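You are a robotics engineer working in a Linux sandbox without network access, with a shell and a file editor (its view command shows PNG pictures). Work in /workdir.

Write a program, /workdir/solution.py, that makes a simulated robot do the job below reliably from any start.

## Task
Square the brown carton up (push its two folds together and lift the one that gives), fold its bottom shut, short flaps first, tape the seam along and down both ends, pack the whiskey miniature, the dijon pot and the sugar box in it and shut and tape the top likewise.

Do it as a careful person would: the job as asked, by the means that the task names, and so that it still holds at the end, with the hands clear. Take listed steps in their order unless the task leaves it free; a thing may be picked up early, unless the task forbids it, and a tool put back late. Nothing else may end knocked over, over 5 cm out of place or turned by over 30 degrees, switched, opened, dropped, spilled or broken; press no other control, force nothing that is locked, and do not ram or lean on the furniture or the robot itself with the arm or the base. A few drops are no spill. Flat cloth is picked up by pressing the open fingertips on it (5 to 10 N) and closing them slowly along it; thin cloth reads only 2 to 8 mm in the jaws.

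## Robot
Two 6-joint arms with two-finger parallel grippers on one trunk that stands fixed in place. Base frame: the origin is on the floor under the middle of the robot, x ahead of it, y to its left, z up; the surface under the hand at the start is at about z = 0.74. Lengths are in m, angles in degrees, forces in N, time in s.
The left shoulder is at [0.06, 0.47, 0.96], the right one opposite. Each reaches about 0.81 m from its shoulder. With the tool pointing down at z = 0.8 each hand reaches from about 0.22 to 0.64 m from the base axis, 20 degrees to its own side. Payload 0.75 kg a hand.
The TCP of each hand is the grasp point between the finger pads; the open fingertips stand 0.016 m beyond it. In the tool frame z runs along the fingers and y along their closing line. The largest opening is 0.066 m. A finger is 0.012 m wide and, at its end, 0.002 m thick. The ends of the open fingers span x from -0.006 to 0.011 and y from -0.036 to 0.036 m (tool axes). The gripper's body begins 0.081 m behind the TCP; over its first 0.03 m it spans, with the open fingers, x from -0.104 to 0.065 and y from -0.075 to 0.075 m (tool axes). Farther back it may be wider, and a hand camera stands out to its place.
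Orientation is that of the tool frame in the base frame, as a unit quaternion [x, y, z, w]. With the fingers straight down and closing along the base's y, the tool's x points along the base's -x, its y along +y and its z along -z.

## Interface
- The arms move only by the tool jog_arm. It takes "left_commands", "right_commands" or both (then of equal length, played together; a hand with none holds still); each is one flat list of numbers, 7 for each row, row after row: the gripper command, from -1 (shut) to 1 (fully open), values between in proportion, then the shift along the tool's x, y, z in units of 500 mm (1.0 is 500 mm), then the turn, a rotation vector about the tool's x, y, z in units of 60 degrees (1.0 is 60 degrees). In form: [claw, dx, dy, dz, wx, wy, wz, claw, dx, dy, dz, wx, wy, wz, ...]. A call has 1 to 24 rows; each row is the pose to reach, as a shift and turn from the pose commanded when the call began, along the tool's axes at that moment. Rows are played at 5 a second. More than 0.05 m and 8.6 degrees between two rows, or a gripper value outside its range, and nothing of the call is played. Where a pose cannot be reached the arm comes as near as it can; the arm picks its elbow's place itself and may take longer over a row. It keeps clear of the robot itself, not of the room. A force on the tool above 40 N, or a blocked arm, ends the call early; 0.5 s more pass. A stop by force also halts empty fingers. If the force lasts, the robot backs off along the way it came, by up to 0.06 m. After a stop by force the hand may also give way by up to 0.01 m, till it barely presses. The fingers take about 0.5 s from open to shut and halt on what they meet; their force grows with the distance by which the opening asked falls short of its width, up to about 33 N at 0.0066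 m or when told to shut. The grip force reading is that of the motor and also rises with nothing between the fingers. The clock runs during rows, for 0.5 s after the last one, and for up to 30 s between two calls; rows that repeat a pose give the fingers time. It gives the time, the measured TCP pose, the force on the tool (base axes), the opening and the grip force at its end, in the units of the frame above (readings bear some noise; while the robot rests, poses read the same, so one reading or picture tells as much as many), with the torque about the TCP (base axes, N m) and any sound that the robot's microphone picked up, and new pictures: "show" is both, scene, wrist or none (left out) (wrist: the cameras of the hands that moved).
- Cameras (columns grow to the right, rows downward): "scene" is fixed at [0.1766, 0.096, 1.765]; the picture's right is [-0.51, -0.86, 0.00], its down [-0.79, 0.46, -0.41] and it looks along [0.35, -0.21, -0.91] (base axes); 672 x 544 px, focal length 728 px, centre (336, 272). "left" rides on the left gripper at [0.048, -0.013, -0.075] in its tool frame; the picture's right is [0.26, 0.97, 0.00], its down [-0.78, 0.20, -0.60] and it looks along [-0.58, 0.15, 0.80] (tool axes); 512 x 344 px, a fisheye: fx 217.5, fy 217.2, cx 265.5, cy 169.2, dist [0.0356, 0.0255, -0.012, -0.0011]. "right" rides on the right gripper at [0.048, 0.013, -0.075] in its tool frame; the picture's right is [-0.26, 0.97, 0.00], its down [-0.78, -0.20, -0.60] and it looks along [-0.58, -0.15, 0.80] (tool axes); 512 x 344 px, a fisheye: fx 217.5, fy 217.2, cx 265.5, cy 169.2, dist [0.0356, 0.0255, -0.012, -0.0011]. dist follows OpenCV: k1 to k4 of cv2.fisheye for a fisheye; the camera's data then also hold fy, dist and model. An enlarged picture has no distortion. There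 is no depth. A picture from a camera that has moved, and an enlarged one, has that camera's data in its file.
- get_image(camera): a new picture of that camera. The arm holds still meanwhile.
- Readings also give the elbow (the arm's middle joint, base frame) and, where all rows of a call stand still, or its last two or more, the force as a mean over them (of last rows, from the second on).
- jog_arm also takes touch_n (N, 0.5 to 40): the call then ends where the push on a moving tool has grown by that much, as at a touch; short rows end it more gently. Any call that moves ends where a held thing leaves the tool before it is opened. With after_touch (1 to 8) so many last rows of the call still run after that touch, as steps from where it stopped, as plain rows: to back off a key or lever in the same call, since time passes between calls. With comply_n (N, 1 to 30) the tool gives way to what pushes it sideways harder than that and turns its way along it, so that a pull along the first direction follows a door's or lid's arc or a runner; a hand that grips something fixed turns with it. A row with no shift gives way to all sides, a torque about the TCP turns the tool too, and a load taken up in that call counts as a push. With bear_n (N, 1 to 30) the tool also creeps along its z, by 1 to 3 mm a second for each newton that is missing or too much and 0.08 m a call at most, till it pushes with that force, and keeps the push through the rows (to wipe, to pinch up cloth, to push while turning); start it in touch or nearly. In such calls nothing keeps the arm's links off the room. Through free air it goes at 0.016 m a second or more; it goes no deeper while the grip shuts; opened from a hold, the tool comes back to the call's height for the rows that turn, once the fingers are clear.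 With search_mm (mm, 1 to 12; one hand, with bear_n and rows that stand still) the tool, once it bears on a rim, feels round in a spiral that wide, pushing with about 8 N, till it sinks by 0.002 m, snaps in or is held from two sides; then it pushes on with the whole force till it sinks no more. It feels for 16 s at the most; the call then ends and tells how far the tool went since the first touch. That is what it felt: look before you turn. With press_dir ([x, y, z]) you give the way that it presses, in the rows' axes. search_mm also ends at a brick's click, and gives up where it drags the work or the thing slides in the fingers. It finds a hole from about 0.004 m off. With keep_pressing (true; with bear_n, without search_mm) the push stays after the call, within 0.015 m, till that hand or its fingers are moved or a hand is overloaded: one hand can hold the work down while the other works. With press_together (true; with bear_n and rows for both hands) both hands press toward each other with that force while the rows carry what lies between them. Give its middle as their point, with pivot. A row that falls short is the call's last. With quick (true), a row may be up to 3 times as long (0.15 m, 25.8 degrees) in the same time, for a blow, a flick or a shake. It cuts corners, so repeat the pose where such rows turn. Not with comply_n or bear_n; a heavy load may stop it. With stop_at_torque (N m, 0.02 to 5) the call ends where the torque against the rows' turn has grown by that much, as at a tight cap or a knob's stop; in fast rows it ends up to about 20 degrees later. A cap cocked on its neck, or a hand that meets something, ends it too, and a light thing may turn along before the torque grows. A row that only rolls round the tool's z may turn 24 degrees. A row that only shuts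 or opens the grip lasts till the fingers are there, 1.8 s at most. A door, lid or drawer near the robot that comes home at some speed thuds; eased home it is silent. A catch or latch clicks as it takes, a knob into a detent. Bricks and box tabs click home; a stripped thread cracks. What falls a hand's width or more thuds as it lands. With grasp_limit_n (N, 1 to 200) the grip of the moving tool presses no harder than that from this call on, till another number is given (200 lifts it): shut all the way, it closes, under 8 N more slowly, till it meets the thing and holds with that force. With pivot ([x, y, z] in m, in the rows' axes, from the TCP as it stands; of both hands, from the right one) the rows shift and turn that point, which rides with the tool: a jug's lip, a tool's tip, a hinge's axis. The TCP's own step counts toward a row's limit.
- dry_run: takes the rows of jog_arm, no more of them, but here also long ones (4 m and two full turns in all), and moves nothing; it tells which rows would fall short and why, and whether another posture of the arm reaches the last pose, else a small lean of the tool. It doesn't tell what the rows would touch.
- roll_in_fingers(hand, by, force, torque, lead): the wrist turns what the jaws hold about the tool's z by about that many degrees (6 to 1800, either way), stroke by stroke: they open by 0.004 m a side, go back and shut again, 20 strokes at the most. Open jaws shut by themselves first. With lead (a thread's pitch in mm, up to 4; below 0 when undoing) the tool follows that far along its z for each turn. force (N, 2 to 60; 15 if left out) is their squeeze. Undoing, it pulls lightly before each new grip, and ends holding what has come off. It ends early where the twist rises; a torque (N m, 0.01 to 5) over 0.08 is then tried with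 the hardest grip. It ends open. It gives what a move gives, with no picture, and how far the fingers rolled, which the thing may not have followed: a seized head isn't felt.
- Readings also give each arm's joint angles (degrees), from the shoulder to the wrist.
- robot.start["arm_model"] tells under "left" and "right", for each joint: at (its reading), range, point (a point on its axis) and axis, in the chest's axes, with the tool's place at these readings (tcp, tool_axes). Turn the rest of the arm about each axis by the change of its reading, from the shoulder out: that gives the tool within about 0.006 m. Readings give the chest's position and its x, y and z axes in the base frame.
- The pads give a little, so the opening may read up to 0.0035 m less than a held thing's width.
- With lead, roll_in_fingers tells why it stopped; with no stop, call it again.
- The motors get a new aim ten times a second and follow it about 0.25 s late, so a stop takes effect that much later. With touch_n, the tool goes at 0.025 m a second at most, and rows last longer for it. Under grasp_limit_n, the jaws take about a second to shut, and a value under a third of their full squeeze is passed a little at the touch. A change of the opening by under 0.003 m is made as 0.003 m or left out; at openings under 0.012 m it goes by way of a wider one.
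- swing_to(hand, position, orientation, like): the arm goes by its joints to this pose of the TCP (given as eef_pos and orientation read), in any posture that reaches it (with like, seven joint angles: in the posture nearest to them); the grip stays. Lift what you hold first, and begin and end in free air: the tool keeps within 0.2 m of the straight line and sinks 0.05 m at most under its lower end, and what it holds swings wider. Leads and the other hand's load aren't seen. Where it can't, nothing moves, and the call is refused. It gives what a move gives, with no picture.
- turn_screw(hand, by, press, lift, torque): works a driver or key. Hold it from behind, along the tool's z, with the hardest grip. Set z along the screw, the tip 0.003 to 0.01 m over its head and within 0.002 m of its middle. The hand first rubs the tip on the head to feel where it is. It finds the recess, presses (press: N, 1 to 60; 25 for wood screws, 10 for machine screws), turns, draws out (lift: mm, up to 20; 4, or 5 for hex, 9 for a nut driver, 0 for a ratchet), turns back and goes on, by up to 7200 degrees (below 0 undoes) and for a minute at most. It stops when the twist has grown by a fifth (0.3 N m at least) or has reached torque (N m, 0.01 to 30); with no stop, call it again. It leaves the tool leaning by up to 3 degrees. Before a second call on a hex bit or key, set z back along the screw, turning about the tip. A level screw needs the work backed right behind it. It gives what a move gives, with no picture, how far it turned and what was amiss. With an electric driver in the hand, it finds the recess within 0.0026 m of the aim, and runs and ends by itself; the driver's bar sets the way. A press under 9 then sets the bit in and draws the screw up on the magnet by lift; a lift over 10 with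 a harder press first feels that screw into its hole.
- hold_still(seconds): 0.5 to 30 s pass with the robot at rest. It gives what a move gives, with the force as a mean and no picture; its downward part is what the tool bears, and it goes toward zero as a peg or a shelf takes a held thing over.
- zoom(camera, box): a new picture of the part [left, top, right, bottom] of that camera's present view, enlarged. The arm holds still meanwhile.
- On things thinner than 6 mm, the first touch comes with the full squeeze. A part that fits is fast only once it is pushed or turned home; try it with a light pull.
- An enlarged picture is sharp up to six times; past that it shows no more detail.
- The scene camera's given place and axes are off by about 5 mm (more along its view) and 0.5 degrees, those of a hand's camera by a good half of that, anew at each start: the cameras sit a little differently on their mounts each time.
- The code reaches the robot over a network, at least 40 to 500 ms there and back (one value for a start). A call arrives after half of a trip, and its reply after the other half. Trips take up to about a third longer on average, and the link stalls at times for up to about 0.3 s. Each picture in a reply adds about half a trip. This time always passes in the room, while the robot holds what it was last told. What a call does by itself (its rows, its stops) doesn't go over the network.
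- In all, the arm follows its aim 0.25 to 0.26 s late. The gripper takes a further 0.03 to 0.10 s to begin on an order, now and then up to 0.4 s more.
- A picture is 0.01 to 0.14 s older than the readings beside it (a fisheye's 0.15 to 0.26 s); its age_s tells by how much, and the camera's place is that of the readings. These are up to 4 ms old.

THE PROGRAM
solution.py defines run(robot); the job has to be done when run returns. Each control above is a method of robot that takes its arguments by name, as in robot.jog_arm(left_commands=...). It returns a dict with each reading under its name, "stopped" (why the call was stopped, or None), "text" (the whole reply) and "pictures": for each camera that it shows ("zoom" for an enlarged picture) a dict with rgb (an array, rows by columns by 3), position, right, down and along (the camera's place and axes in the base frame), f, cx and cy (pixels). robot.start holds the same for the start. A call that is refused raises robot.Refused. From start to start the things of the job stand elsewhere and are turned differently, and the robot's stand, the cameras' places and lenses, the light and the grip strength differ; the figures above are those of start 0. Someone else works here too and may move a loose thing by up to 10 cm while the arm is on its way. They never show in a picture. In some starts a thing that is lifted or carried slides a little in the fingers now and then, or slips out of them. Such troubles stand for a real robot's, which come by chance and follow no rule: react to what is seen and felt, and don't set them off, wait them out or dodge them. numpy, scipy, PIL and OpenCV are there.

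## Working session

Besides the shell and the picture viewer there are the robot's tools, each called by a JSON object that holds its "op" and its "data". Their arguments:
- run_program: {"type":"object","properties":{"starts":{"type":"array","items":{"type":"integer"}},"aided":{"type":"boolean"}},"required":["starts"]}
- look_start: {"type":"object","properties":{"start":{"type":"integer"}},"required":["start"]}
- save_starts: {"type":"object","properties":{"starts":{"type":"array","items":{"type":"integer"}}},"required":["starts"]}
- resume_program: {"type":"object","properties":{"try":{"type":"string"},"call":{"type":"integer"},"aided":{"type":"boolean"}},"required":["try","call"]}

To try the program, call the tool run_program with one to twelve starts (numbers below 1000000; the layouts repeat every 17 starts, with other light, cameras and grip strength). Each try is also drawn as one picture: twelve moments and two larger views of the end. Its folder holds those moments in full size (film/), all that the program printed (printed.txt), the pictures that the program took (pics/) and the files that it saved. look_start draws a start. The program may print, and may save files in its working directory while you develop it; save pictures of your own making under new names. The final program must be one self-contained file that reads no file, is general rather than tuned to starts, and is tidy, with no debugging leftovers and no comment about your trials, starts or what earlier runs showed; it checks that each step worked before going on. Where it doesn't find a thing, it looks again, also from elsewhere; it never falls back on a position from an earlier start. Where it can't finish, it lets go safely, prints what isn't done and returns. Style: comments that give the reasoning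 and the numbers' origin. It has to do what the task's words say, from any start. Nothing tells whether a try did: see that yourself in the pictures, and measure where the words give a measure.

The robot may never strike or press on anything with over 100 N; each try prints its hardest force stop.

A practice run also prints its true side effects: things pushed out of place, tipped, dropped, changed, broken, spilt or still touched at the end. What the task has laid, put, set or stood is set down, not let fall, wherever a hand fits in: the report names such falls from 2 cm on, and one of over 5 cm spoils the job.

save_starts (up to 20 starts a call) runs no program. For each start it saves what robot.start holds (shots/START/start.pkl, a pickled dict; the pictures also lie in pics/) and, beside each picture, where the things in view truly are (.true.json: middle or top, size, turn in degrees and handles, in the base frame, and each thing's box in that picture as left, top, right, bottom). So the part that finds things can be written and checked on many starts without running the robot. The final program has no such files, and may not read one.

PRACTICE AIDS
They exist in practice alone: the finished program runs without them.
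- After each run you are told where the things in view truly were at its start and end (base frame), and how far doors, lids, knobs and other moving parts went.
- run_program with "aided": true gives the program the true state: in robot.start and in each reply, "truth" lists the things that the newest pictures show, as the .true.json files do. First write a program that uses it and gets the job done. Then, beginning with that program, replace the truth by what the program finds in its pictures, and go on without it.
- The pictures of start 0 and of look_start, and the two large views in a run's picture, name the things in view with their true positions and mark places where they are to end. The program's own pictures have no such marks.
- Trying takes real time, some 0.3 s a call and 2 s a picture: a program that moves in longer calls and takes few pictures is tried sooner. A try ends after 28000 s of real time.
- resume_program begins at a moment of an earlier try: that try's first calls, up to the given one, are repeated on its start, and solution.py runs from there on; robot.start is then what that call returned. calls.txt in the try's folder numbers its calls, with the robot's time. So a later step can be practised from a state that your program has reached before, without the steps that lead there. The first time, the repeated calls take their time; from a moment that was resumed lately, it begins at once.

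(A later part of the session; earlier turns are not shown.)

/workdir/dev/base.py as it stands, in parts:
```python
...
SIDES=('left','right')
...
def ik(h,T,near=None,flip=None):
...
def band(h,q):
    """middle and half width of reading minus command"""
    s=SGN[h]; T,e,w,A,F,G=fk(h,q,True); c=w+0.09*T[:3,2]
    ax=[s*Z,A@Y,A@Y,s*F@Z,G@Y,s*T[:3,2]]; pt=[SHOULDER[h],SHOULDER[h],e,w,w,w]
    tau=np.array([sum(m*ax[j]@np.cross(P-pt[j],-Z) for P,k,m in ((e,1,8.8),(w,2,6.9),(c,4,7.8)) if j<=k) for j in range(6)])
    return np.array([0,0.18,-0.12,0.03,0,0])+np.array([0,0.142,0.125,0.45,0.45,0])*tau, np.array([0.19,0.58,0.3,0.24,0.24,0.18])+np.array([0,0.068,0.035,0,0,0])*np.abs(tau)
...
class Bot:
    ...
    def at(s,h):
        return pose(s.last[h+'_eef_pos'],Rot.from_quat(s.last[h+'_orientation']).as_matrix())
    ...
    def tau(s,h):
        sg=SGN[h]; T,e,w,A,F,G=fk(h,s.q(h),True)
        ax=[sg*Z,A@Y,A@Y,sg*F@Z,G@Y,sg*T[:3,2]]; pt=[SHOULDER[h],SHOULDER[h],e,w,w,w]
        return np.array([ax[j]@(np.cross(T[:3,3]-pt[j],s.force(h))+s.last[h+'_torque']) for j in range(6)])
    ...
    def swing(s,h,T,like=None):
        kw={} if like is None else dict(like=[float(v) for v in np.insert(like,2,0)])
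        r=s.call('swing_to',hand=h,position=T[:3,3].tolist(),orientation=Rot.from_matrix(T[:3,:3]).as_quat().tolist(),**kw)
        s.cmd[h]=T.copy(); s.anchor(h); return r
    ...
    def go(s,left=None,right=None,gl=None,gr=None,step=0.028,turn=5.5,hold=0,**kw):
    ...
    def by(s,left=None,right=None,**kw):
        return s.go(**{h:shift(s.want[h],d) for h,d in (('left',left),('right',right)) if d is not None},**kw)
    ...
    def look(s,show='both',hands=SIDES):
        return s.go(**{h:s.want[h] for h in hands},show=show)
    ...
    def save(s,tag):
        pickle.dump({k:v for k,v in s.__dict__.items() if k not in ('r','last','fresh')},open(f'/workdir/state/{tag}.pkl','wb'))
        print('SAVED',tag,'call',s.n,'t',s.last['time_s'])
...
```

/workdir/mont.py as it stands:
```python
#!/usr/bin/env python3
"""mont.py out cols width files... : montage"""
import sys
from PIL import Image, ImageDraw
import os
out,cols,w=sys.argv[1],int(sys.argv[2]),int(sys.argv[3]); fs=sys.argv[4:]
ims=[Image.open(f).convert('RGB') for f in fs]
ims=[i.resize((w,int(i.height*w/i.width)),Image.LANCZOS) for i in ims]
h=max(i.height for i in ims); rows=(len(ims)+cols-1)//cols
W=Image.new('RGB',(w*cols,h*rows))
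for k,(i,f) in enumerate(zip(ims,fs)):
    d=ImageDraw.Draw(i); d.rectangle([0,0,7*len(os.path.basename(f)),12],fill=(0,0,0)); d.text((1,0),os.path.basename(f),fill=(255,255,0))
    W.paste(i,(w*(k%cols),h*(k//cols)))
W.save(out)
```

View /workdir/v/a.png

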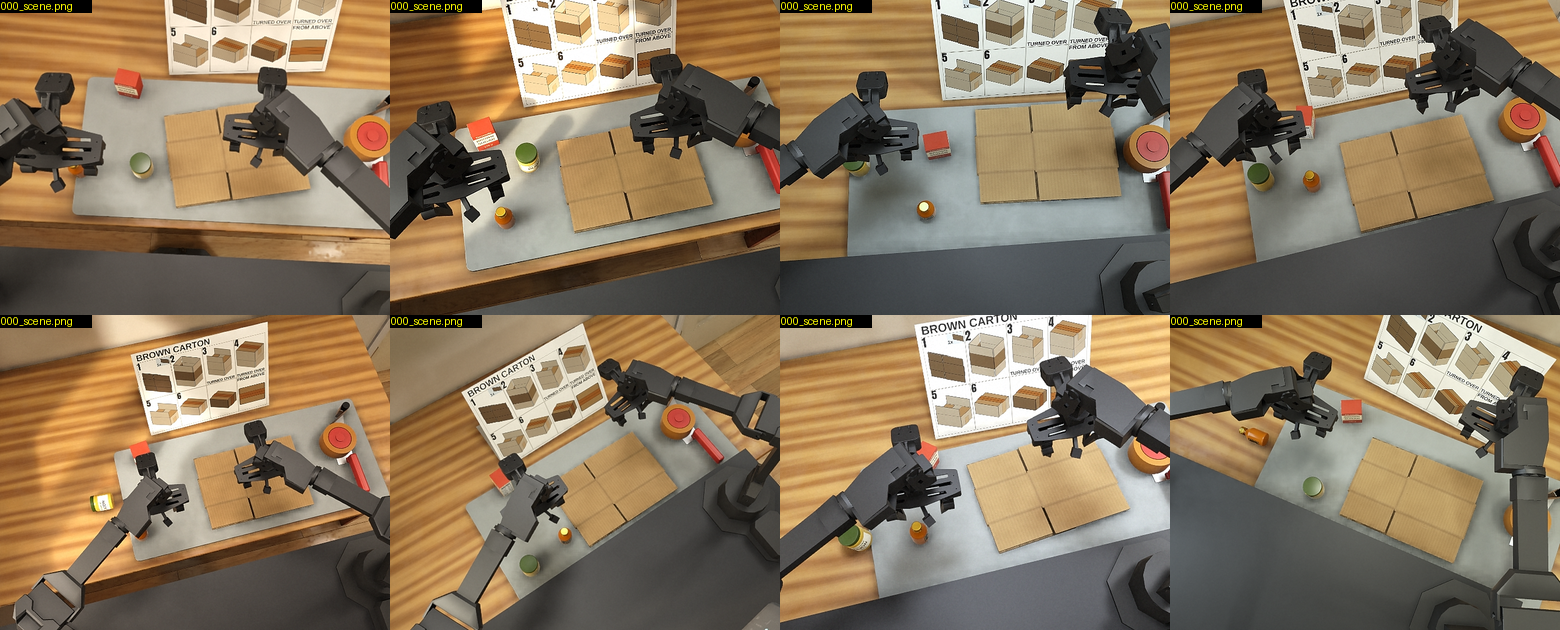

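```bash
mkdir -p /workdir/src; cd /workdir; cat > src/a_geometry.py <<'E'
import cv2
import numpy as np
from scipy.spatial.transform import Rotation

# ---------------------------------------------------------------------------
# Geometry. Poses are 4x4 matrices, lengths in m, angles in degrees.
# ---------------------------------------------------------------------------

X, Y, Z = np.eye(3)
FINGERTIP = 0.016  # the fingertips stand this far beyond the TCP


class Trouble(Exception):
    """A step could not be done; the message says which."""


def sin(deg):
    return np.sin(np.radians(deg))


def cos(deg):
    return np.cos(np.radians(deg))


def norm(v):
    return float(np.linalg.norm(v))


def unit(v):
    return np.asarray(v, float) / np.linalg.norm(v)


def level(v):
    """The horizontal direction of a vector."""
    return unit([v[0], v[1], 0.0])


def heading(v):
    return float(np.degrees(np.arctan2(v[1], v[0])))


def wrap(angle, period=360.0):
    return (angle + period / 2) % period - period / 2


def rot(axis, deg):
    x, y, z = unit(axis)
    K = np.array([[0, -z, y], [z, 0, -x], [-y, x, 0]])
    return np.eye(3) + sin(deg) * K + (1 - cos(deg)) * K @ K


def rotvec(R):
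    return Rotation.from_matrix(R).as_rotvec(degrees=True)


def from_rotvec(v):
    return Rotation.from_rotvec(np.array(v, float), degrees=True).as_matrix()


def pose(p=(0, 0, 0), R=np.eye(3)):
    T = np.eye(4)
    T[:3, :3], T[:3, 3] = R, p
    return T


def inv(T):
    return pose(-T[:3, :3].T @ T[:3, 3], T[:3, :3].T)


def put(T, points):
    """Points given in the frame T, in the frame that T is given in."""
    return np.asarray(points, float) @ T[:3, :3].T + T[:3, 3]


def shift(T, d):
    return pose(T[:3, 3] + np.asarray(d, float), T[:3, :3])


def about(T, point, axis, deg):
    R = rot(axis, deg)
    return pose(point + R @ (T[:3, 3] - point), R @ T[:3, :3])


def blend(A, B, t):
    turn = from_rotvec(t * rotvec(A[:3, :3].T @ B[:3, :3]))
    return pose(A[:3, 3] + t * (B[:3, 3] - A[:3, 3]), A[:3, :3] @ turn)


def apart(A, B):
    """Distance and angle between two poses."""
    return norm(A[:3, 3] - B[:3, 3]), norm(rotvec(A[:3, :3].T @ B[:3, :3]))


def aim(z, y):
    """Tool axes with the fingers along z and the closing line as near to y as can be."""
    z = unit(z)
    x = unit(np.cross(y, z))
    return np.column_stack([x, np.cross(z, x), z])


def tip_at(p, R):
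    """The TCP pose that puts the middle of the fingertips at p."""
    return pose(np.asarray(p, float) - FINGERTIP * R[:, 2], R)


DOWN = aim(-Z, Y)


# ---------------------------------------------------------------------------
# Cameras
# ---------------------------------------------------------------------------

def project(pic, points):
    """Pixel (column, row) of points in a picture."""
    d = np.asarray(points, float) - pic['position']
    x, y, z = d @ pic['right'], d @ pic['down'], d @ pic['along']
    if pic.get('model') == 'fisheye':
        r = np.maximum(np.hypot(x, y), 1e-9)
        t = np.minimum(np.arctan2(r, z), 1.5)
        k = pic['dist']
        s = t * (1 + k[0] * t**2 + k[1] * t**4 + k[2] * t**6 + k[3] * t**8) / r
    else:
        s = 1 / np.maximum(z, 1e-3)
    return np.stack([pic['cx'] + pic['f'] * x * s, pic['cy'] + pic.get('fy', pic['f']) * y * s], -1)


def rays(pic, pixels):
    """Unit directions in which pixels look."""
    pixels = np.asarray(pixels, float)
    x = (pixels[..., 0] - pic['cx']) / pic['f']
    y = (pixels[..., 1] - pic['cy']) / pic.get('fy', pic['f'])
    z = np.ones_like(x)
    if pic.get('model') == 'fisheye':
        r = t = np.maximum(np.hypot(x, y), 1e-9)
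        k = pic['dist']
        for _ in range(8):
            t = r / (1 + k[0] * t**2 + k[1] * t**4 + k[2] * t**6 + k[3] * t**8)
        x, y, z = x * np.sin(t) / r, y * np.sin(t) / r, np.cos(t)
    d = x[..., None] * pic['right'] + y[..., None] * pic['down'] + z[..., None] * pic['along']
    return d / np.linalg.norm(d, axis=-1, keepdims=True)


def on_plane(pic, pixels, z):
    """Where pixels meet the level plane at height z."""
    d = rays(pic, pixels)
    return pic['position'] + d * ((z - pic['position'][2]) / np.minimum(d[..., 2], -1e-3))[..., None]


def moved(pic, T):
    """The picture with its camera carried along by the rigid motion T."""
    axes = {k: T[:3, :3] @ pic[k] for k in ('right', 'down', 'along')}
    return {**pic, **axes, 'position': put(T, pic['position'])}


def in_view(pic, pixels, margin=2):
    rows, cols = pic['rgb'].shape[:2]
    u, v = pixels[..., 0], pixels[..., 1]
    return (u >= margin) & (u < cols - 1 - margin) & (v >= margin) & (v < rows - 1 - margin)
E
cat > src/c_fit.py <<'E'


# ---------------------------------------------------------------------------
# Fitting wire models to the edges in a picture
# ---------------------------------------------------------------------------

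class Edges:
    """How far each pixel is from an edge, for each of twelve edge directions."""

    BINS = 12

    def __init__(self, pic, mask=None):
        rgb = pic['rgb'].astype(np.float32)
        # Logarithms make a step count the same in sun and shade.
        img = np.log(rgb + 20)
        self.rows, self.cols = rgb.shape[:2]
        near = True if mask is None else cv2.dilate(mask.astype(np.uint8), np.ones((7, 7), np.uint8)) > 0
        v, u = np.mgrid[-10:11, -10:11].astype(np.float32)
        strength = []
        for i in range(self.BINS):
            c, s = cos(180 * i / self.BINS), sin(180 * i / self.BINS)
            across, along = u * c + v * s, v * c - u * s
            # A long, narrow derivative: straight edges add up, grain and corrugation do not.
            kernel = across * np.exp(-across**2 / 2.4 - along**2 / 28)
            step = cv2.filter2D(img, -1, kernel / np.abs(kernel).sum() * 2)
            strength.append(np.sqrt((step**2).mean(2)))
        strongest = np.max(strength, 0)
        self.dist = np.empty((2, self.BINS, self.rows, self.cols), np.float32)
        for i, g in enumerate(strength):
            c, s = cos(180 * i / self.BINS), sin(180 * i / self.BINS)
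            ridge = near & (g > 0.8 * strongest)
            for sign in (1, -1):
                move = np.float32([[1, 0, sign * c], [0, 1, sign * s]])
                ridge &= g >= cv2.warpAffine(g, move, (self.cols, self.rows))
            for k, least in enumerate((0.05, 0.14)):  # faint and clear steps in brightness
                free = (~(ridge & (g > least))).astype(np.uint8)
                self.dist[k, i] = cv2.distanceTransform(free, cv2.DIST_L2, 3)

    def support(self, pixels, tangents, blur):
        """0 to 1 for each point: does an edge of its direction pass within about blur pixels?"""
        normal = np.degrees(np.arctan2(tangents[:, 0], -tangents[:, 1]))
        i = np.round(normal * self.BINS / 180).astype(int) % self.BINS
        u = np.clip(np.round(pixels[..., 0]), 0, self.cols - 1).astype(int)
        v = np.clip(np.round(pixels[..., 1]), 0, self.rows - 1).astype(int)
        d = np.minimum(self.dist[:, i, v, u], 200)
        return np.exp(-0.5 * (d / blur)**2).mean(0)


def wire(edges, model, x):
    """Pixels and directions of the model points that can be seen, and which these are."""
    pic, points, tangents, seen = model(x, True)
    pixels = project(pic, points)
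    seen = seen & in_view(pic, pixels)
    return pixels[seen], (project(pic, points + 0.001 * tangents) - pixels)[seen], seen


def match(edges, model, x, blur=1.6):
    """The share of the model's outline that lies on edges."""
    pixels, tangents, _ = wire(edges, model, x)
    return float(edges.support(pixels, tangents, blur).mean()) if len(pixels) >= 8 else 0.0


def fit(edges, model, start, spread, blur=10.0, tries=2):
    """The model's numbers that lay its outline best on the edges, and the match.

    model(x, hide) gives the camera, points on its edges, their directions and
    which are seen. The search draws many candidates about the estimate, keeps
    the best and narrows down, while the edges count from ever nearer.
    """
    start, spread = np.asarray(start, float), np.asarray(spread, float)
    free = np.flatnonzero(spread)
    random = np.random.default_rng(0)
    best = (-1.0, 0.0, start)
    for attempt in range(tries):
        mean, cov = np.zeros(len(free)), np.eye(len(free))
        x = start.copy()
        for step, width in enumerate(np.geomspace(blur / (1 + attempt), 1.2, 18)):
            pixels, tangents, seen = wire(edges, model, x)
            if len(pixels) < 8:
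                break
            slopes = []
            for j in free:
                nudged = x.copy()
                nudged[j] += 0.05 * spread[j]
                pic, points, _, _ = model(nudged, False)
                slopes.append((project(pic, points[seen]) - pixels).ravel() / 0.05)
            draws = random.multivariate_normal(np.zeros(len(free)), cov, 1200 if step < 3 else 400)
            draws[0] = 0
            places = pixels + (draws @ np.array(slopes)).reshape(len(draws), -1, 2)
            score = edges.support(places, tangents, width).mean(1) - 0.004 * ((mean + draws)**2).sum(1)
            elite = draws[np.argsort(-score)[:30]]
            mean = mean + elite.mean(0)
            cov = 0.6 * np.atleast_2d(np.cov(elite.T)) + 0.4 * cov
            x[free] = start[free] + mean * spread[free]
        quality = match(edges, model, x)
        best = max(best, (quality - 0.004 * mean @ mean, quality, x), key=lambda b: b[0])
    return best[2], best[1]


# ---------------------------------------------------------------------------
# The carton. Its frame lies in the middle of the four walls, x along the long
# walls, z toward the end that is being worked on.
# ---------------------------------------------------------------------------

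CARD = 0.0035                 # thickness
LONG, SHORT = 0.1018, 0.0718  # from the middle to the middle of the end and side walls
HINGE_LONG, HINGE_SHORT = 0.0505, 0.0465  # from the middle to the flaps' creases
FLAP = 0.071
SIDE_OF = {'far': X, 'near': -X, 'left': Y, 'right': -Y}


def card_mask(rgb):
    """Pixels of a warm, moderately saturated colour: card, tape and, alas, wood."""
    r, g, b = np.moveaxis(cv2.blur(rgb, (3, 3)).astype(np.float32) + 1, 2, 0)
    return (b < 0.78 * r) & (g < 1.02 * r) & (g > 0.5 * r) & (b < 0.92 * g) & (r > 35)


def panels(skew, upper, lower):
    """Walls and flaps as (middle, hinge direction, direction away from it, half sizes, skipped edges).

    upper and lower hold the flaps' angles in the order of SIDE_OF: 0 is in line
    with the wall, 90 is shut.
    """
    across = np.array([sin(skew), cos(skew), 0])
    out = []
    for i, side in enumerate(SIDE_OF.values()):
        if i < 2:
            middle, u, half, hinge = side * LONG, across, 0.07, HINGE_SHORT
        else:
            middle, u, half, hinge = side[1] * SHORT * across, X, 0.1, HINGE_LONG
        normal = np.cross(u, Z)
        normal *= np.sign(normal @ side)
        # A crease shows as an edge only once it is well bent.
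        out.append((middle, u, Z, half, hinge, (abs(lower[i]) < 25, abs(upper[i]) < 25)))
        for end, angle in ((Z, upper[i]), (-Z, lower[i])):
            v = cos(angle) * end - sin(angle) * normal
            out.append((middle + hinge * end + v * FLAP / 2, u, v, half - 0.003, FLAP / 2, (True, False)))
    return out


def _panel_samples():
    """Points on the rim of a unit panel: (u, v, face), the edge's direction and its outward normal."""
    rows = []
    for face in (-1, 1):
        for s in (-1, 1):
            rows += [(t, s, face, 1, 0, 0, s) for t in np.linspace(-0.92, 0.92, 14)]
            rows += [(s, t, face, 0, 1, s, 0) for t in np.linspace(-0.85, 0.85, 7)]
    return np.array(rows, float)


RIM = _panel_samples()


def carton_wire(T, plates, eye=None):
    """Points on the carton's edges, their directions and, given an eye, which it can see."""
    middle, u, v, hu, hv, skip = (np.array(column) for column in zip(*plates))
    n = np.cross(u, v)
    axes = np.stack([u, v, n], 1)
    size = np.stack([hu, hv, np.full(len(hu), CARD / 2)], 1)
    points = middle[:, None] + (RIM[None, :, :3] * size[:, None]) @ axes
    tangents = RIM[:, 3:5] @ axes[:, :2]
    seen = None
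    if eye is not None:
        eye = put(inv(T), eye)
        sight = eye - points
        face = (sight * n[:, None]).sum(2) * RIM[:, 2] > 0
        rim = (sight * (RIM[:, 5:7] @ axes[:, :2])).sum(2) > 0
        seen = (face | rim) & ~(skip[:, :1] & (RIM[:, 6] < 0)) & ~(skip[:, 1:] & (RIM[:, 6] > 0))
        for k in range(len(plates)):
            p, e = (points - middle[k]) @ axes[k].T, axes[k] @ (eye - middle[k])
            t = p[..., 2] / np.where(np.abs(p[..., 2] - e[2]) < 1e-9, 1e-9, p[..., 2] - e[2])
            hit = p + t[..., None] * (e - p)
            hidden = (t > 0) & (t < 1) & (np.abs(hit[..., 0]) < hu[k] + 0.002) & (np.abs(hit[..., 1]) < hv[k] + 0.002)
            hidden[k] = False
            seen &= ~hidden
        seen = seen.ravel()
    return put(T, points.reshape(-1, 3)), tangents.reshape(-1, 3) @ T[:3, :3].T, seen
E
cat > dev/vt.py <<'E'
import json,time,sys,glob
from PIL import Image
for f in sorted(glob.glob('/workdir/src/[ac]_*.py')): exec(open(f).read())
np.set_printoptions(precision=4,suppress=True,linewidth=170)
def loadpic(f):
    p={k:(np.array(v) if isinstance(v,list) else v) for k,v in json.load(open(f.replace('.png','.json'))).items()}
    p['rgb']=np.array(Image.open(f).convert('RGB')); return p
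def overlay(pic,E,model,xs,out):
    im=pic['rgb'].copy()
    for x,col in zip(xs[::-1],((0,255,0),(255,0,255))):
        px,tg,_=wire(E,model,x)
        for u in px: cv2.circle(im,(int(round(u[0])),int(round(u[1]))),1,col,-1)
    Image.fromarray(im).save(out)
E
cat > /tmp/t1.py <<'E'
exec(open('/workdir/dev/vt.py').read())
cases=[('032_start5/pics/126',(0.429,-0.0245,0.873),90,(65,68,0,0)),('032_start5/pics/145',(0.405,-0.047,0.873),0,(66,68,3,3)),('034_start5/pics/194',(0.403,-0.058,0.873),0,(89,88,71,56))]
k=0
for f,c,yaw,up in cases:
    for cam in ('left','right','scene'):
        pic=loadpic(f'/workdir/runs/{f}_{cam}.png'); t=time.time(); E=Edges(pic,card_mask(pic['rgb']))
        T=pose(c,rot(Z,yaw)); p0=pic['position']
        def model(x,hide):
            q=moved(pic,pose(p0+x[:3])@pose(R=from_rotvec(x[3:6]))@pose(-p0))
            return (q,*carton_wire(T,panels(x[6],x[7:11],(0,0,0,0)),q['position'] if hide else None))
        x0=np.r_[np.zeros(7),up]; sp=[.008]*3+[3 if cam!='scene' else .3]*3+[2]+[3]*4
        x,q=fit(E,model,x0,sp,blur=20 if cam!='scene' else 8)
        print(f[-3:],cam,(x[:3]*1000).round(0),x[3:].round(1),round(q,2),round(time.time()-t,1))
        overlay(pic,E,model,[x],f'/workdir/v/o{k}.png'); k+=1
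E
python3 /tmp/t1.py; python3 mont.py v/a.png 3 512 v/o[0-8].png
```

```text
126 left [-13.  -4.  -7.] [ 2.9  0.7  0.5 -2.  68.6 66.9 -0.7 -1.7] 0.62 1.0
126 right [ 2. -6.  1.] [ 2.6 -0.7  0.8 -1.2 68.3 67.5  0.4 -2.3] 0.61 0.9
126 scene [-8. -2. -6.] [-0.2  0.1  0.4 -1.4 65.8 66.5  0.3 -2.8] 0.87 1.2
145 left [-4. -2. -7.] [ 2.4 -0.2 -0.3  0.3 65.4 68.6  4.6  4.5] 0.67 0.9
145 right [4. 2. 3.] [-0.3  0.6  1.1  0.3 65.4 68.3  4.9  6. ] 0.7 0.8
145 scene [-1.  0. -6.] [-0.2  0.1  0.1  0.2 65.4 67.6  3.4  3.2] 0.79 1.2
194 left [-2. -3. -5.] [-0.3 -2.4  1.3  1.2 88.5 88.1 70.8 57. ] 0.8 0.9
194 right [ 3. -4.  4.] [ 1.4 -0.7  0.2  0.6 88.7 88.6 71.2 55.3] 0.69 0.9
194 scene [-5. -4.  4.] [-0.   0.2  0.1  3.  89.8 88.5 72.7 54.7] 0.67 1.2
```

View /workdir/v/a.png

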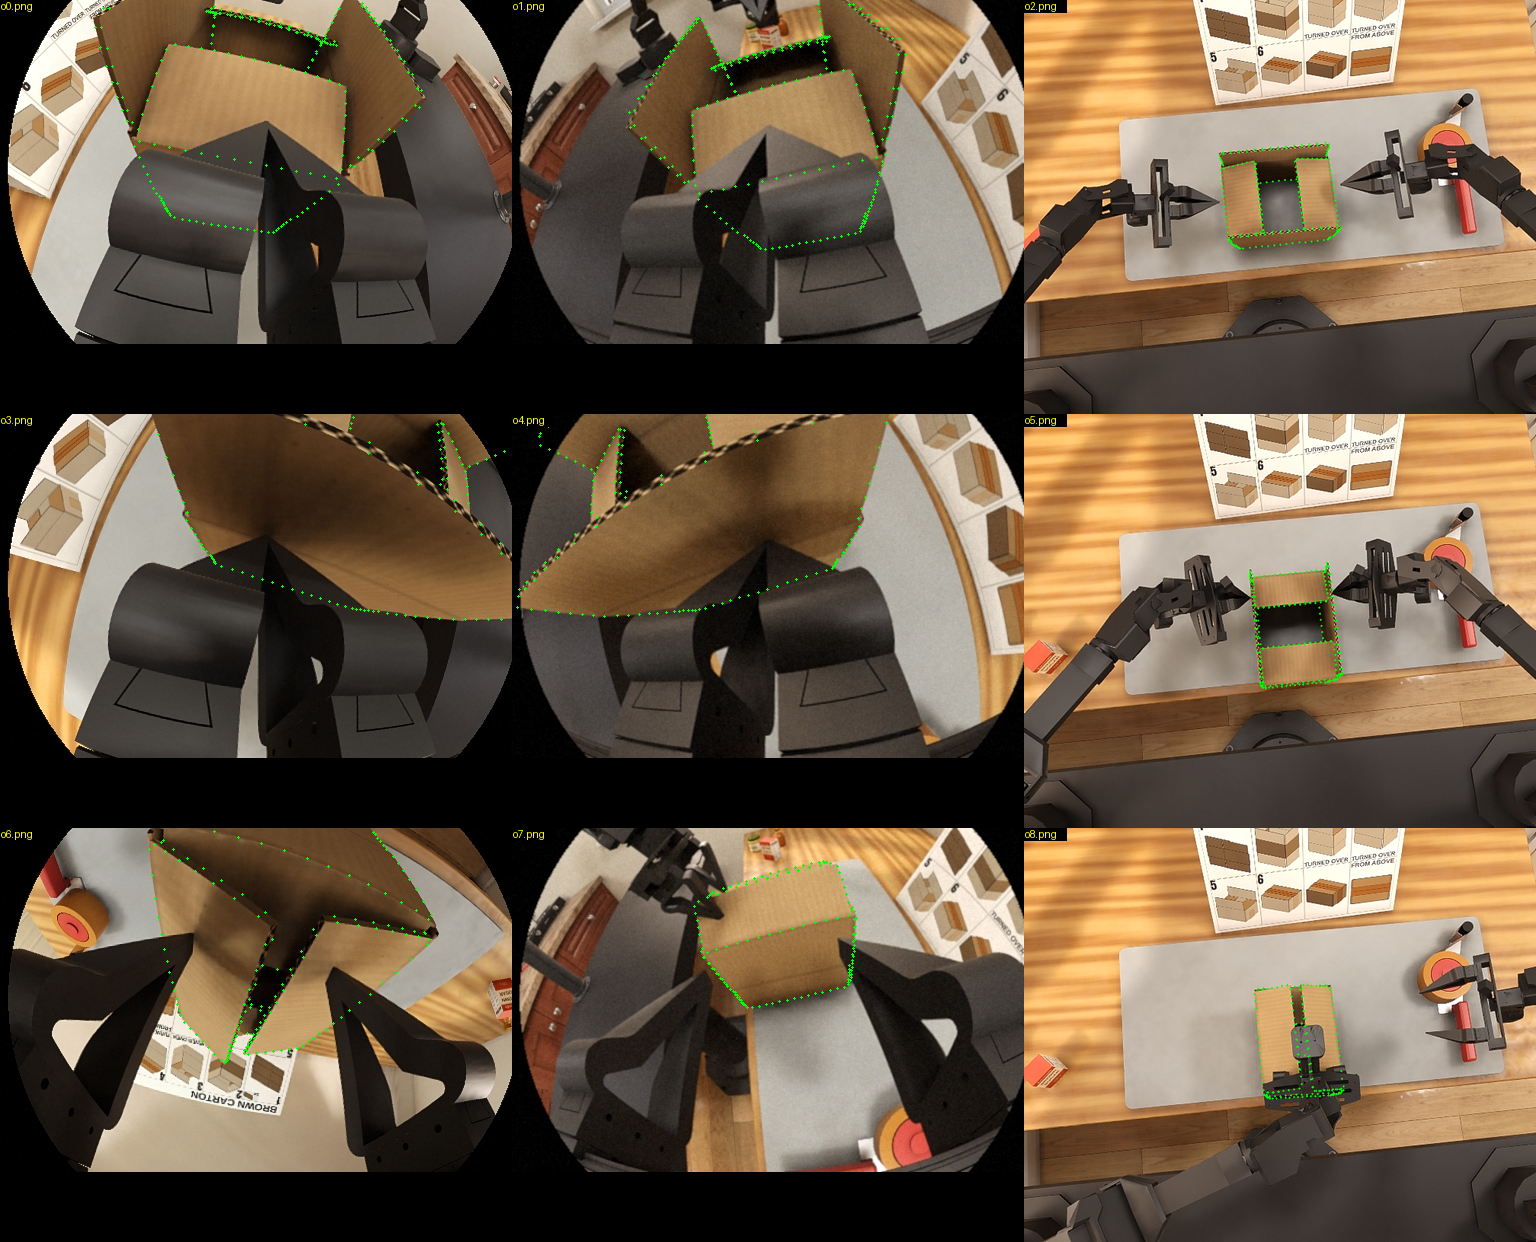

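```bash
cd /workdir
python3 - <<'E'
import pickle,numpy as np,json
for i in range(17):
    s=pickle.load(open(f'/workdir/shots/{i}/start.pkl','rb')); m=s['arm_model']['left']
    t=json.load(open(f'/workdir/shots/{i}/pics/000_scene.true.json'))['things']
    bd=[x for x in t if 'board' in x['name']][0]
    if i in(0,5): print([k for k in s], list(m), m[list(m)[0]] if isinstance(m,dict) else '')
    print(i,np.round(s['chest position'],4),np.round(s['chest axes'][0],4),bd['centre'],bd['yaw'],np.round(s['pictures']['scene']['position'],2),round(s['pictures']['scene']['f']),s['pictures']['scene']['rgb'].shape[:2])
E
cat > solution.py <<'E'
import sys; sys.path.insert(0,'/workdir/dev')
from steps import *
def run(robot):
    b=start(robot,'armed')
    A={h:[] for h in SIDES}
    for k in range(6):
        b.by(left=[0.006*(-1)**k,0.006*(-1)**(k//2),-0.003],right=[0,0,0],step=0.004,hold=2)
        b.go(right=about(b.want['right'],b.want['right'][:3,3],[1,(-1)**k,0],12*(-1)**(k//2)),hold=2)
        for h in SIDES: A[h].append((b.tau(h),ik(h,b.at(h),b.q(h))-ik(h,b.cmd[h],b.q(h)),band(h,b.q(h))[0]))
    for h in SIDES:
        for t,e,m in A[h]: print(h[0],t.round(2),(e-m).round(2))
E
```

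```text
['stopped', 'text', 'time_s', 'left_eef_pos', 'left_orientation', 'left_force', 'left_torque', 'left_opening', 'left_gripper_force', 'left_joint angles', 'left_elbow', 'right_eef_pos', 'right_orientation', 'right_force', 'right_torque', 'right_opening', 'right_gripper_force', 'right_joint angles', 'right_elbow', 'chest position', 'chest axes', 'pictures', 'arm_model'] ['at', 'range', 'point', 'axis', 'slides', 'tcp', 'tool_axes'] [60.07, 12.99, 0.0, 71.99, 0.02, 95.72, 59.97]
0 [0.0e+00 2.0e-04 9.6e-01] [1.e+00 4.e-04 0.e+00] [0.502, -0.222, 0.746] -89.0 [0.18 0.1  1.76] 728 (544, 672)
1 [1.000e-04 2.000e-04 9.599e-01] [1. 0. 0.] [0.447, -0.165, 0.746] -90.0 [ 0.15 -0.05  1.78] 717 (544, 672)
2 [0.   0.   0.96] [1. 0. 0.] [0.347, -0.157, 0.746] -90.0 [0.04 0.09 1.75] 700 (544, 672)
3 [0.     0.     0.9599] [1. 0. 0.] [0.456, -0.164, 0.746] -90.0 [0.08 0.02 1.7 ] 715 (544, 672)
4 [1.000e-04 2.000e-04 9.599e-01] [1.e+00 4.e-04 0.e+00] [0.397, -0.115, 0.746] -90.0 [0.1  0.17 2.07] 747 (544, 672)
['stopped', 'text', 'time_s', 'left_eef_pos', 'left_orientation', 'left_force', 'left_torque', 'left_opening', 'left_gripper_force', 'left_joint angles', 'left_elbow', 'right_eef_pos', 'right_orientation', 'right_force', 'right_torque', 'right_opening', 'right_gripper_force', 'right_joint angles', 'right_elbow', 'chest position', 'chest axes', 'pictures', 'arm_model'] ['at', 'range', 'point', 'axis', 'slides', 'tcp', 'tool_axes'] [39.47, 2.95, 0.0, 90.64, -0.03, 87.01, 39.39]
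5 [-0.   -0.    0.96] [1. 0. 0.] [0.497, -0.1, 0.746] -90.0 [ 0.28 -0.01  1.78] 611 (544, 672)
6 [ 0.   -0.    0.96] [1. 0. 0.] [0.352, -0.238, 0.746] -91.0 [ 0.11 -0.11  1.78] 747 (544, 672)
7 [-0.0e+00 -1.0e-04  9.6e-01] [1. 0. 0.] [0.397, -0.265, 0.746] -90.0 [-0.   -0.38  2.05] 747 (544, 672)
8 [ 1.0e-04 -0.0e+00  9.6e-01] [1. 0. 0.] [0.347, -0.265, 0.746] -90.0 [ 0.01 -0.06  1.73] 708 (544, 672)
9 [1.000e-04 0.000e+00 9.601e-01] [1. 0. 0.] [0.453, -0.227, 0.746] -90.0 [0.09 0.06 2.1 ] 747 (544, 672)
10 [-1.000e-04  1.000e-04  9.598e-01] [1. 0. 0.] [0.452, -0.224, 0.746] -91.0 [0.09 0.06 2.1 ] 747 (544, 672)
11 [1.000e-04 0.000e+00 9.599e-01] [1. 0. 0.] [0.35, -0.21, 0.746] -90.0 [-0.04  0.14  2.05] 747 (544, 672)
12 [-1.000e-04  1.000e-04  9.599e-01] [1. 0. 0.] [0.497, -0.215, 0.746] -90.0 [0.15 0.28 1.91] 543 (544, 672)
13 [-1.0e-04 -1.0e-04  9.6e-01] [1.e+00 4.e-04 0.e+00] [0.5, -0.172, 0.746] -90.0 [ 0.15 -0.68  1.44] 747 (544, 672)
14 [ 2.0e-04 -2.0e-04  9.6e-01] [1. 0. 0.] [0.349, -0.31, 0.746] -89.0 [-0.01 -0.07  1.74] 747 (544, 672)
15 [-1.0e-04  0.0e+00  9.6e-01] [1.e+00 4.e-04 0.e+00] [0.395, -0.184, 0.746] -90.0 [ 0.09 -0.15  1.69] 634 (544, 672)
16 [0.000e+00 1.000e-04 9.599e-01] [1. 0. 0.] [0.347, -0.265, 0.746] -90.0 [ 0.14 -0.2   1.77] 638 (544, 672)
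```

{"op": "resume_program", "data": {"try": "036_start5", "call": 174, "aided": true}}

```text
start 5: the program ran to its end; ended at 357 s after 12 calls; force stops 0; side effects: parcel back bottom is still touched; parcel front bottom is still touched; parcel gun is still touched; picture: runs/044_start5/film.png
truly, at the start (base frame, m): brown carton middle [0.472, -0.029, 0.754], turned -90.0 degrees; whiskey miniature middle [0.428, 0.197, 0.792], turned 85.0 degrees; brown carton inside top [0.428, -0.029, 0.825], turned -90.0 degrees; dijon pot middle [0.527, 0.25, 0.785], turned -83.0 degrees; sugar box middle [0.621, 0.118, 0.791], turned 100.0 degrees; brown carton back bottom flap middle [0.385, -0.169, 0.763], turned to 0.0 degrees (shut 90.0, open 0.0); brown carton front bottom flap middle [0.386, -0.029, 0.754], turned to 0.0 degrees (shut 90.0, open 0.0); brown carton left bottom flap middle [0.39, 0.001, 0.76], turned to 0.0 degrees (shut 90.0, open 0.0); brown carton back wall middle [0.472, -0.169, 0.763], turned to 178.0 degrees (shut 90.0, open 0.0); brown carton left wall middle [0.472, 0.001, 0.76], turned to 2.0 degrees (shut 90.0, open 0.0); grey packing board middle [0.497, -0.1, 0.746], turned -90.0 degrees; brown carton back top flap middle [0.558, -0.17, 0.763], turned to 0.0 degrees (shut 90.0, open 0.0); brown carton left top flap middle [0.555, 0.0, 0.76], turned to 0.0 degrees (shut 90.0, open 0.0); brown carton front top flap middle [0.559, -0.03, 0.754], turned to 0.0 degrees (shut 90.0, open 0.0)
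truly, at the end (base frame, m): brown carton middle [0.403, -0.122, 0.874], turned 2.0 degrees; whiskey miniature middle [0.456, 0.58, 0.78], turned 137.0 degrees; brown carton inside top [0.4, -0.051, 0.918], turned 2.0 degrees; sugar box middle [0.412, 0.48, 0.779], turned 133.0 degrees; brown carton left bottom flap middle [0.338, -0.054, 0.92], turned to 89.6 degrees (shut 90.0, open 0.0); brown carton left wall middle [0.302, -0.054, 0.873], turned to 87.3 degrees (shut 90.0, open 0.0); brown carton front bottom flap middle [0.402, -0.087, 0.929], turned to 82.3 degrees (shut 90.0, open 0.0); red tape gun middle [0.477, -0.452, 1.0], turned 95.0 degrees; brown carton back bottom flap middle [0.406, -0.014, 0.924], turned to 89.8 degrees (shut 90.0, open 0.0); brown carton back wall middle [0.404, 0.021, 0.873], turned to 92.7 degrees (shut 90.0, open 0.0); brown carton right bottom flap middle [0.47, -0.047, 0.92], turned to 89.7 degrees (shut 90.0, open 0.0); brown carton left top flap middle [0.302, -0.054, 0.791], turned to 0.0 degrees (shut 90.0, open 0.0); brown carton front top flap middle [0.403, -0.123, 0.787], turned to -0.7 degrees (shut 90.0, open 0.0); brown carton right wall middle [0.506, -0.047, 0.874], turned to 87.3 degrees (shut 90.0, open 0.0); grey packing board middle [0.497, -0.099, 0.746], turned -90.0 degrees
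truly, parts that move: brown carton back bottom flap turns from 90 (shut) to 0 (open) degrees: 0 at the start, 0 to 89.9 on the way, 89.8 at the end; brown carton front bottom flap turns from 90 (shut) to 0 (open) degrees: 0 at the start, 0 to 84 on the way, 82.3 at the end; brown carton left bottom flap turns from 90 (shut) to 0 (open) degrees: 0 at the start, 0 to 89.7 on the way, 89.6 at the end; brown carton back wall turns from 90 (shut) to 0 (open) degrees: 178 at the start, 92.1 to 178 on the way, 92.7 at the end; brown carton left wall turns from 90 (shut) to 0 (open) degrees: 2 at the start, 2 to 87.9 on the way, 87.3 at the end; brown carton back top flap turns from 90 (shut) to 0 (open) degrees: 0 at the start, 0 to 0 on the way, 0 at the end; brown carton left top flap turns from 90 (shut) to 0 (open) degrees: 0 at the start, 0 to 0 on the way, 0 at the end; brown carton front top flap turns from 90 (shut) to 0 (open) degrees: 0 at the start, -0.7 to 0 on the way, -0.7 at the end
l [ 3.31 -4.08 -5.51 -0.76 -3.32  0.01] [ 0.6  -0.82 -1.03 -0.44 -0.37 -0.52]
l [ 1.1  -4.59 -5.81 -1.37 -3.04  0.02] [-0.14 -0.68 -1.56 -0.75  0.15 -0.63]
l [-0.04 -4.7  -0.3  -0.47  2.06 -0.01] [ 0.57 -3.37 -0.01 -1.08 -0.94 -0.02]
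l [-1.8  -5.5  -1.76 -1.23  1.24 -0.03] [-0.41 -3.1  -0.73 -1.19 -0.24 -0.88]
l [ 3.16 -5.6  -6.08 -1.02 -2.99  0.02] [ 0.48 -1.26 -0.92 -0.64 -0.42 -0.29]
l [ 0.81 -5.11 -6.27 -1.57 -3.11  0.05] [-0.31 -1.22 -1.34 -0.98 -0.54 -0.53]
r [-0.47  0.37 -0.2  -0.06 -0.69  0.1 ] [ 0.05  0.44 -1.01 -1.62 -0.95  0.2 ]
r [ 0.14  0.35  0.32 -0.48 -0.5   0.21] [-0.03  0.58 -0.86 -1.5  -0.64  0.59]
r [ 0.35  3.68  1.73 -1.44 -0.86  0.1 ] [ 0.4   2.67  0.05 -1.2  -0.41  0.77]
r [ 0.58  3.57  1.8  -1.37 -0.74  0.  ] [ 0.46  2.76 -0.03 -1.14 -0.32  0.43]
r [-0.75  0.64 -0.24 -0.04 -0.68  0.05] [ 0.11  0.6  -1.13 -1.47 -0.8   0.09]
r [ 0.96  0.24  1.29 -1.25  0.3   0.17] [-0.04  0.64 -0.58 -1.58 -0.65  0.51]
```

```bash
cd /workdir; ls -la . src dev; wc -l src/* dev/*.py
```

```text
.:
total 60
drwxr-xr-x 10 agent agent 4096 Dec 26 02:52 .
drwxr-xr-x 22 root  root  4096 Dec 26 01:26 ..
drwxr-xr-x  3 agent agent 4096 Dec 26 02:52 dev
-rwxr-xr-x  1 agent agent   60 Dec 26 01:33 last.sh
-rwxr-xr-x  1 agent agent  216 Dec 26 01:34 lastpics.sh
-rw-r--r--  1 agent agent  641 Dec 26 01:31 mont.py
drwxr-xr-x  2 agent agent 4096 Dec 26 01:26 pics
drwxr-xr-x 46 agent agent 4096 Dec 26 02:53 runs
drwxr-xr-x 19 agent agent 4096 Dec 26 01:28 shots
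-rw-r--r--  1 agent agent  549 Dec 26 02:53 solution.py
drwxr-xr-x  2 agent agent 4096 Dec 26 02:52 src
drwxr-xr-x  3 agent agent 4096 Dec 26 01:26 start0
drwxr-xr-x  2 agent agent 4096 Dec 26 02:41 state
drwxr-xr-x  2 agent agent 4096 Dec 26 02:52 v

dev:
total 52
drwxr-xr-x  3 agent agent  4096 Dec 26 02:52 .
drwxr-xr-x 10 agent agent  4096 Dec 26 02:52 ..
drwxr-xr-x  2 agent agent  4096 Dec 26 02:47 __pycache__
-rw-r--r--  1 agent agent   525 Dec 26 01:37 an1.py
-rw-r--r--  1 agent agent  1239 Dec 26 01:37 an2.py
-rw-r--r--  1 agent agent 11944 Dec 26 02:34 base.py
-rw-r--r--  1 agent agent   881 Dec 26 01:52 rect.py
-rw-r--r--  1 agent agent 10496 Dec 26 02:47 steps.py
-rw-r--r--  1 agent agent   638 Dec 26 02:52 vt.py

src:
total 28
drwxr-xr-x  2 agent agent 4096 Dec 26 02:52 .
drwxr-xr-x 10 agent agent 4096 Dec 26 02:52 ..
-rw-r--r--  1 agent agent 4575 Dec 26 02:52 a_geometry.py
-rw-r--r--  1 agent agent 8427 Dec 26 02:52 c_fit.py
  158 src/a_geometry.py
  177 src/c_fit.py
   13 dev/an1.py
   24 dev/an2.py
  220 dev/base.py
   17 dev/rect.py
  175 dev/steps.py
   13 dev/vt.py
  797 total
```

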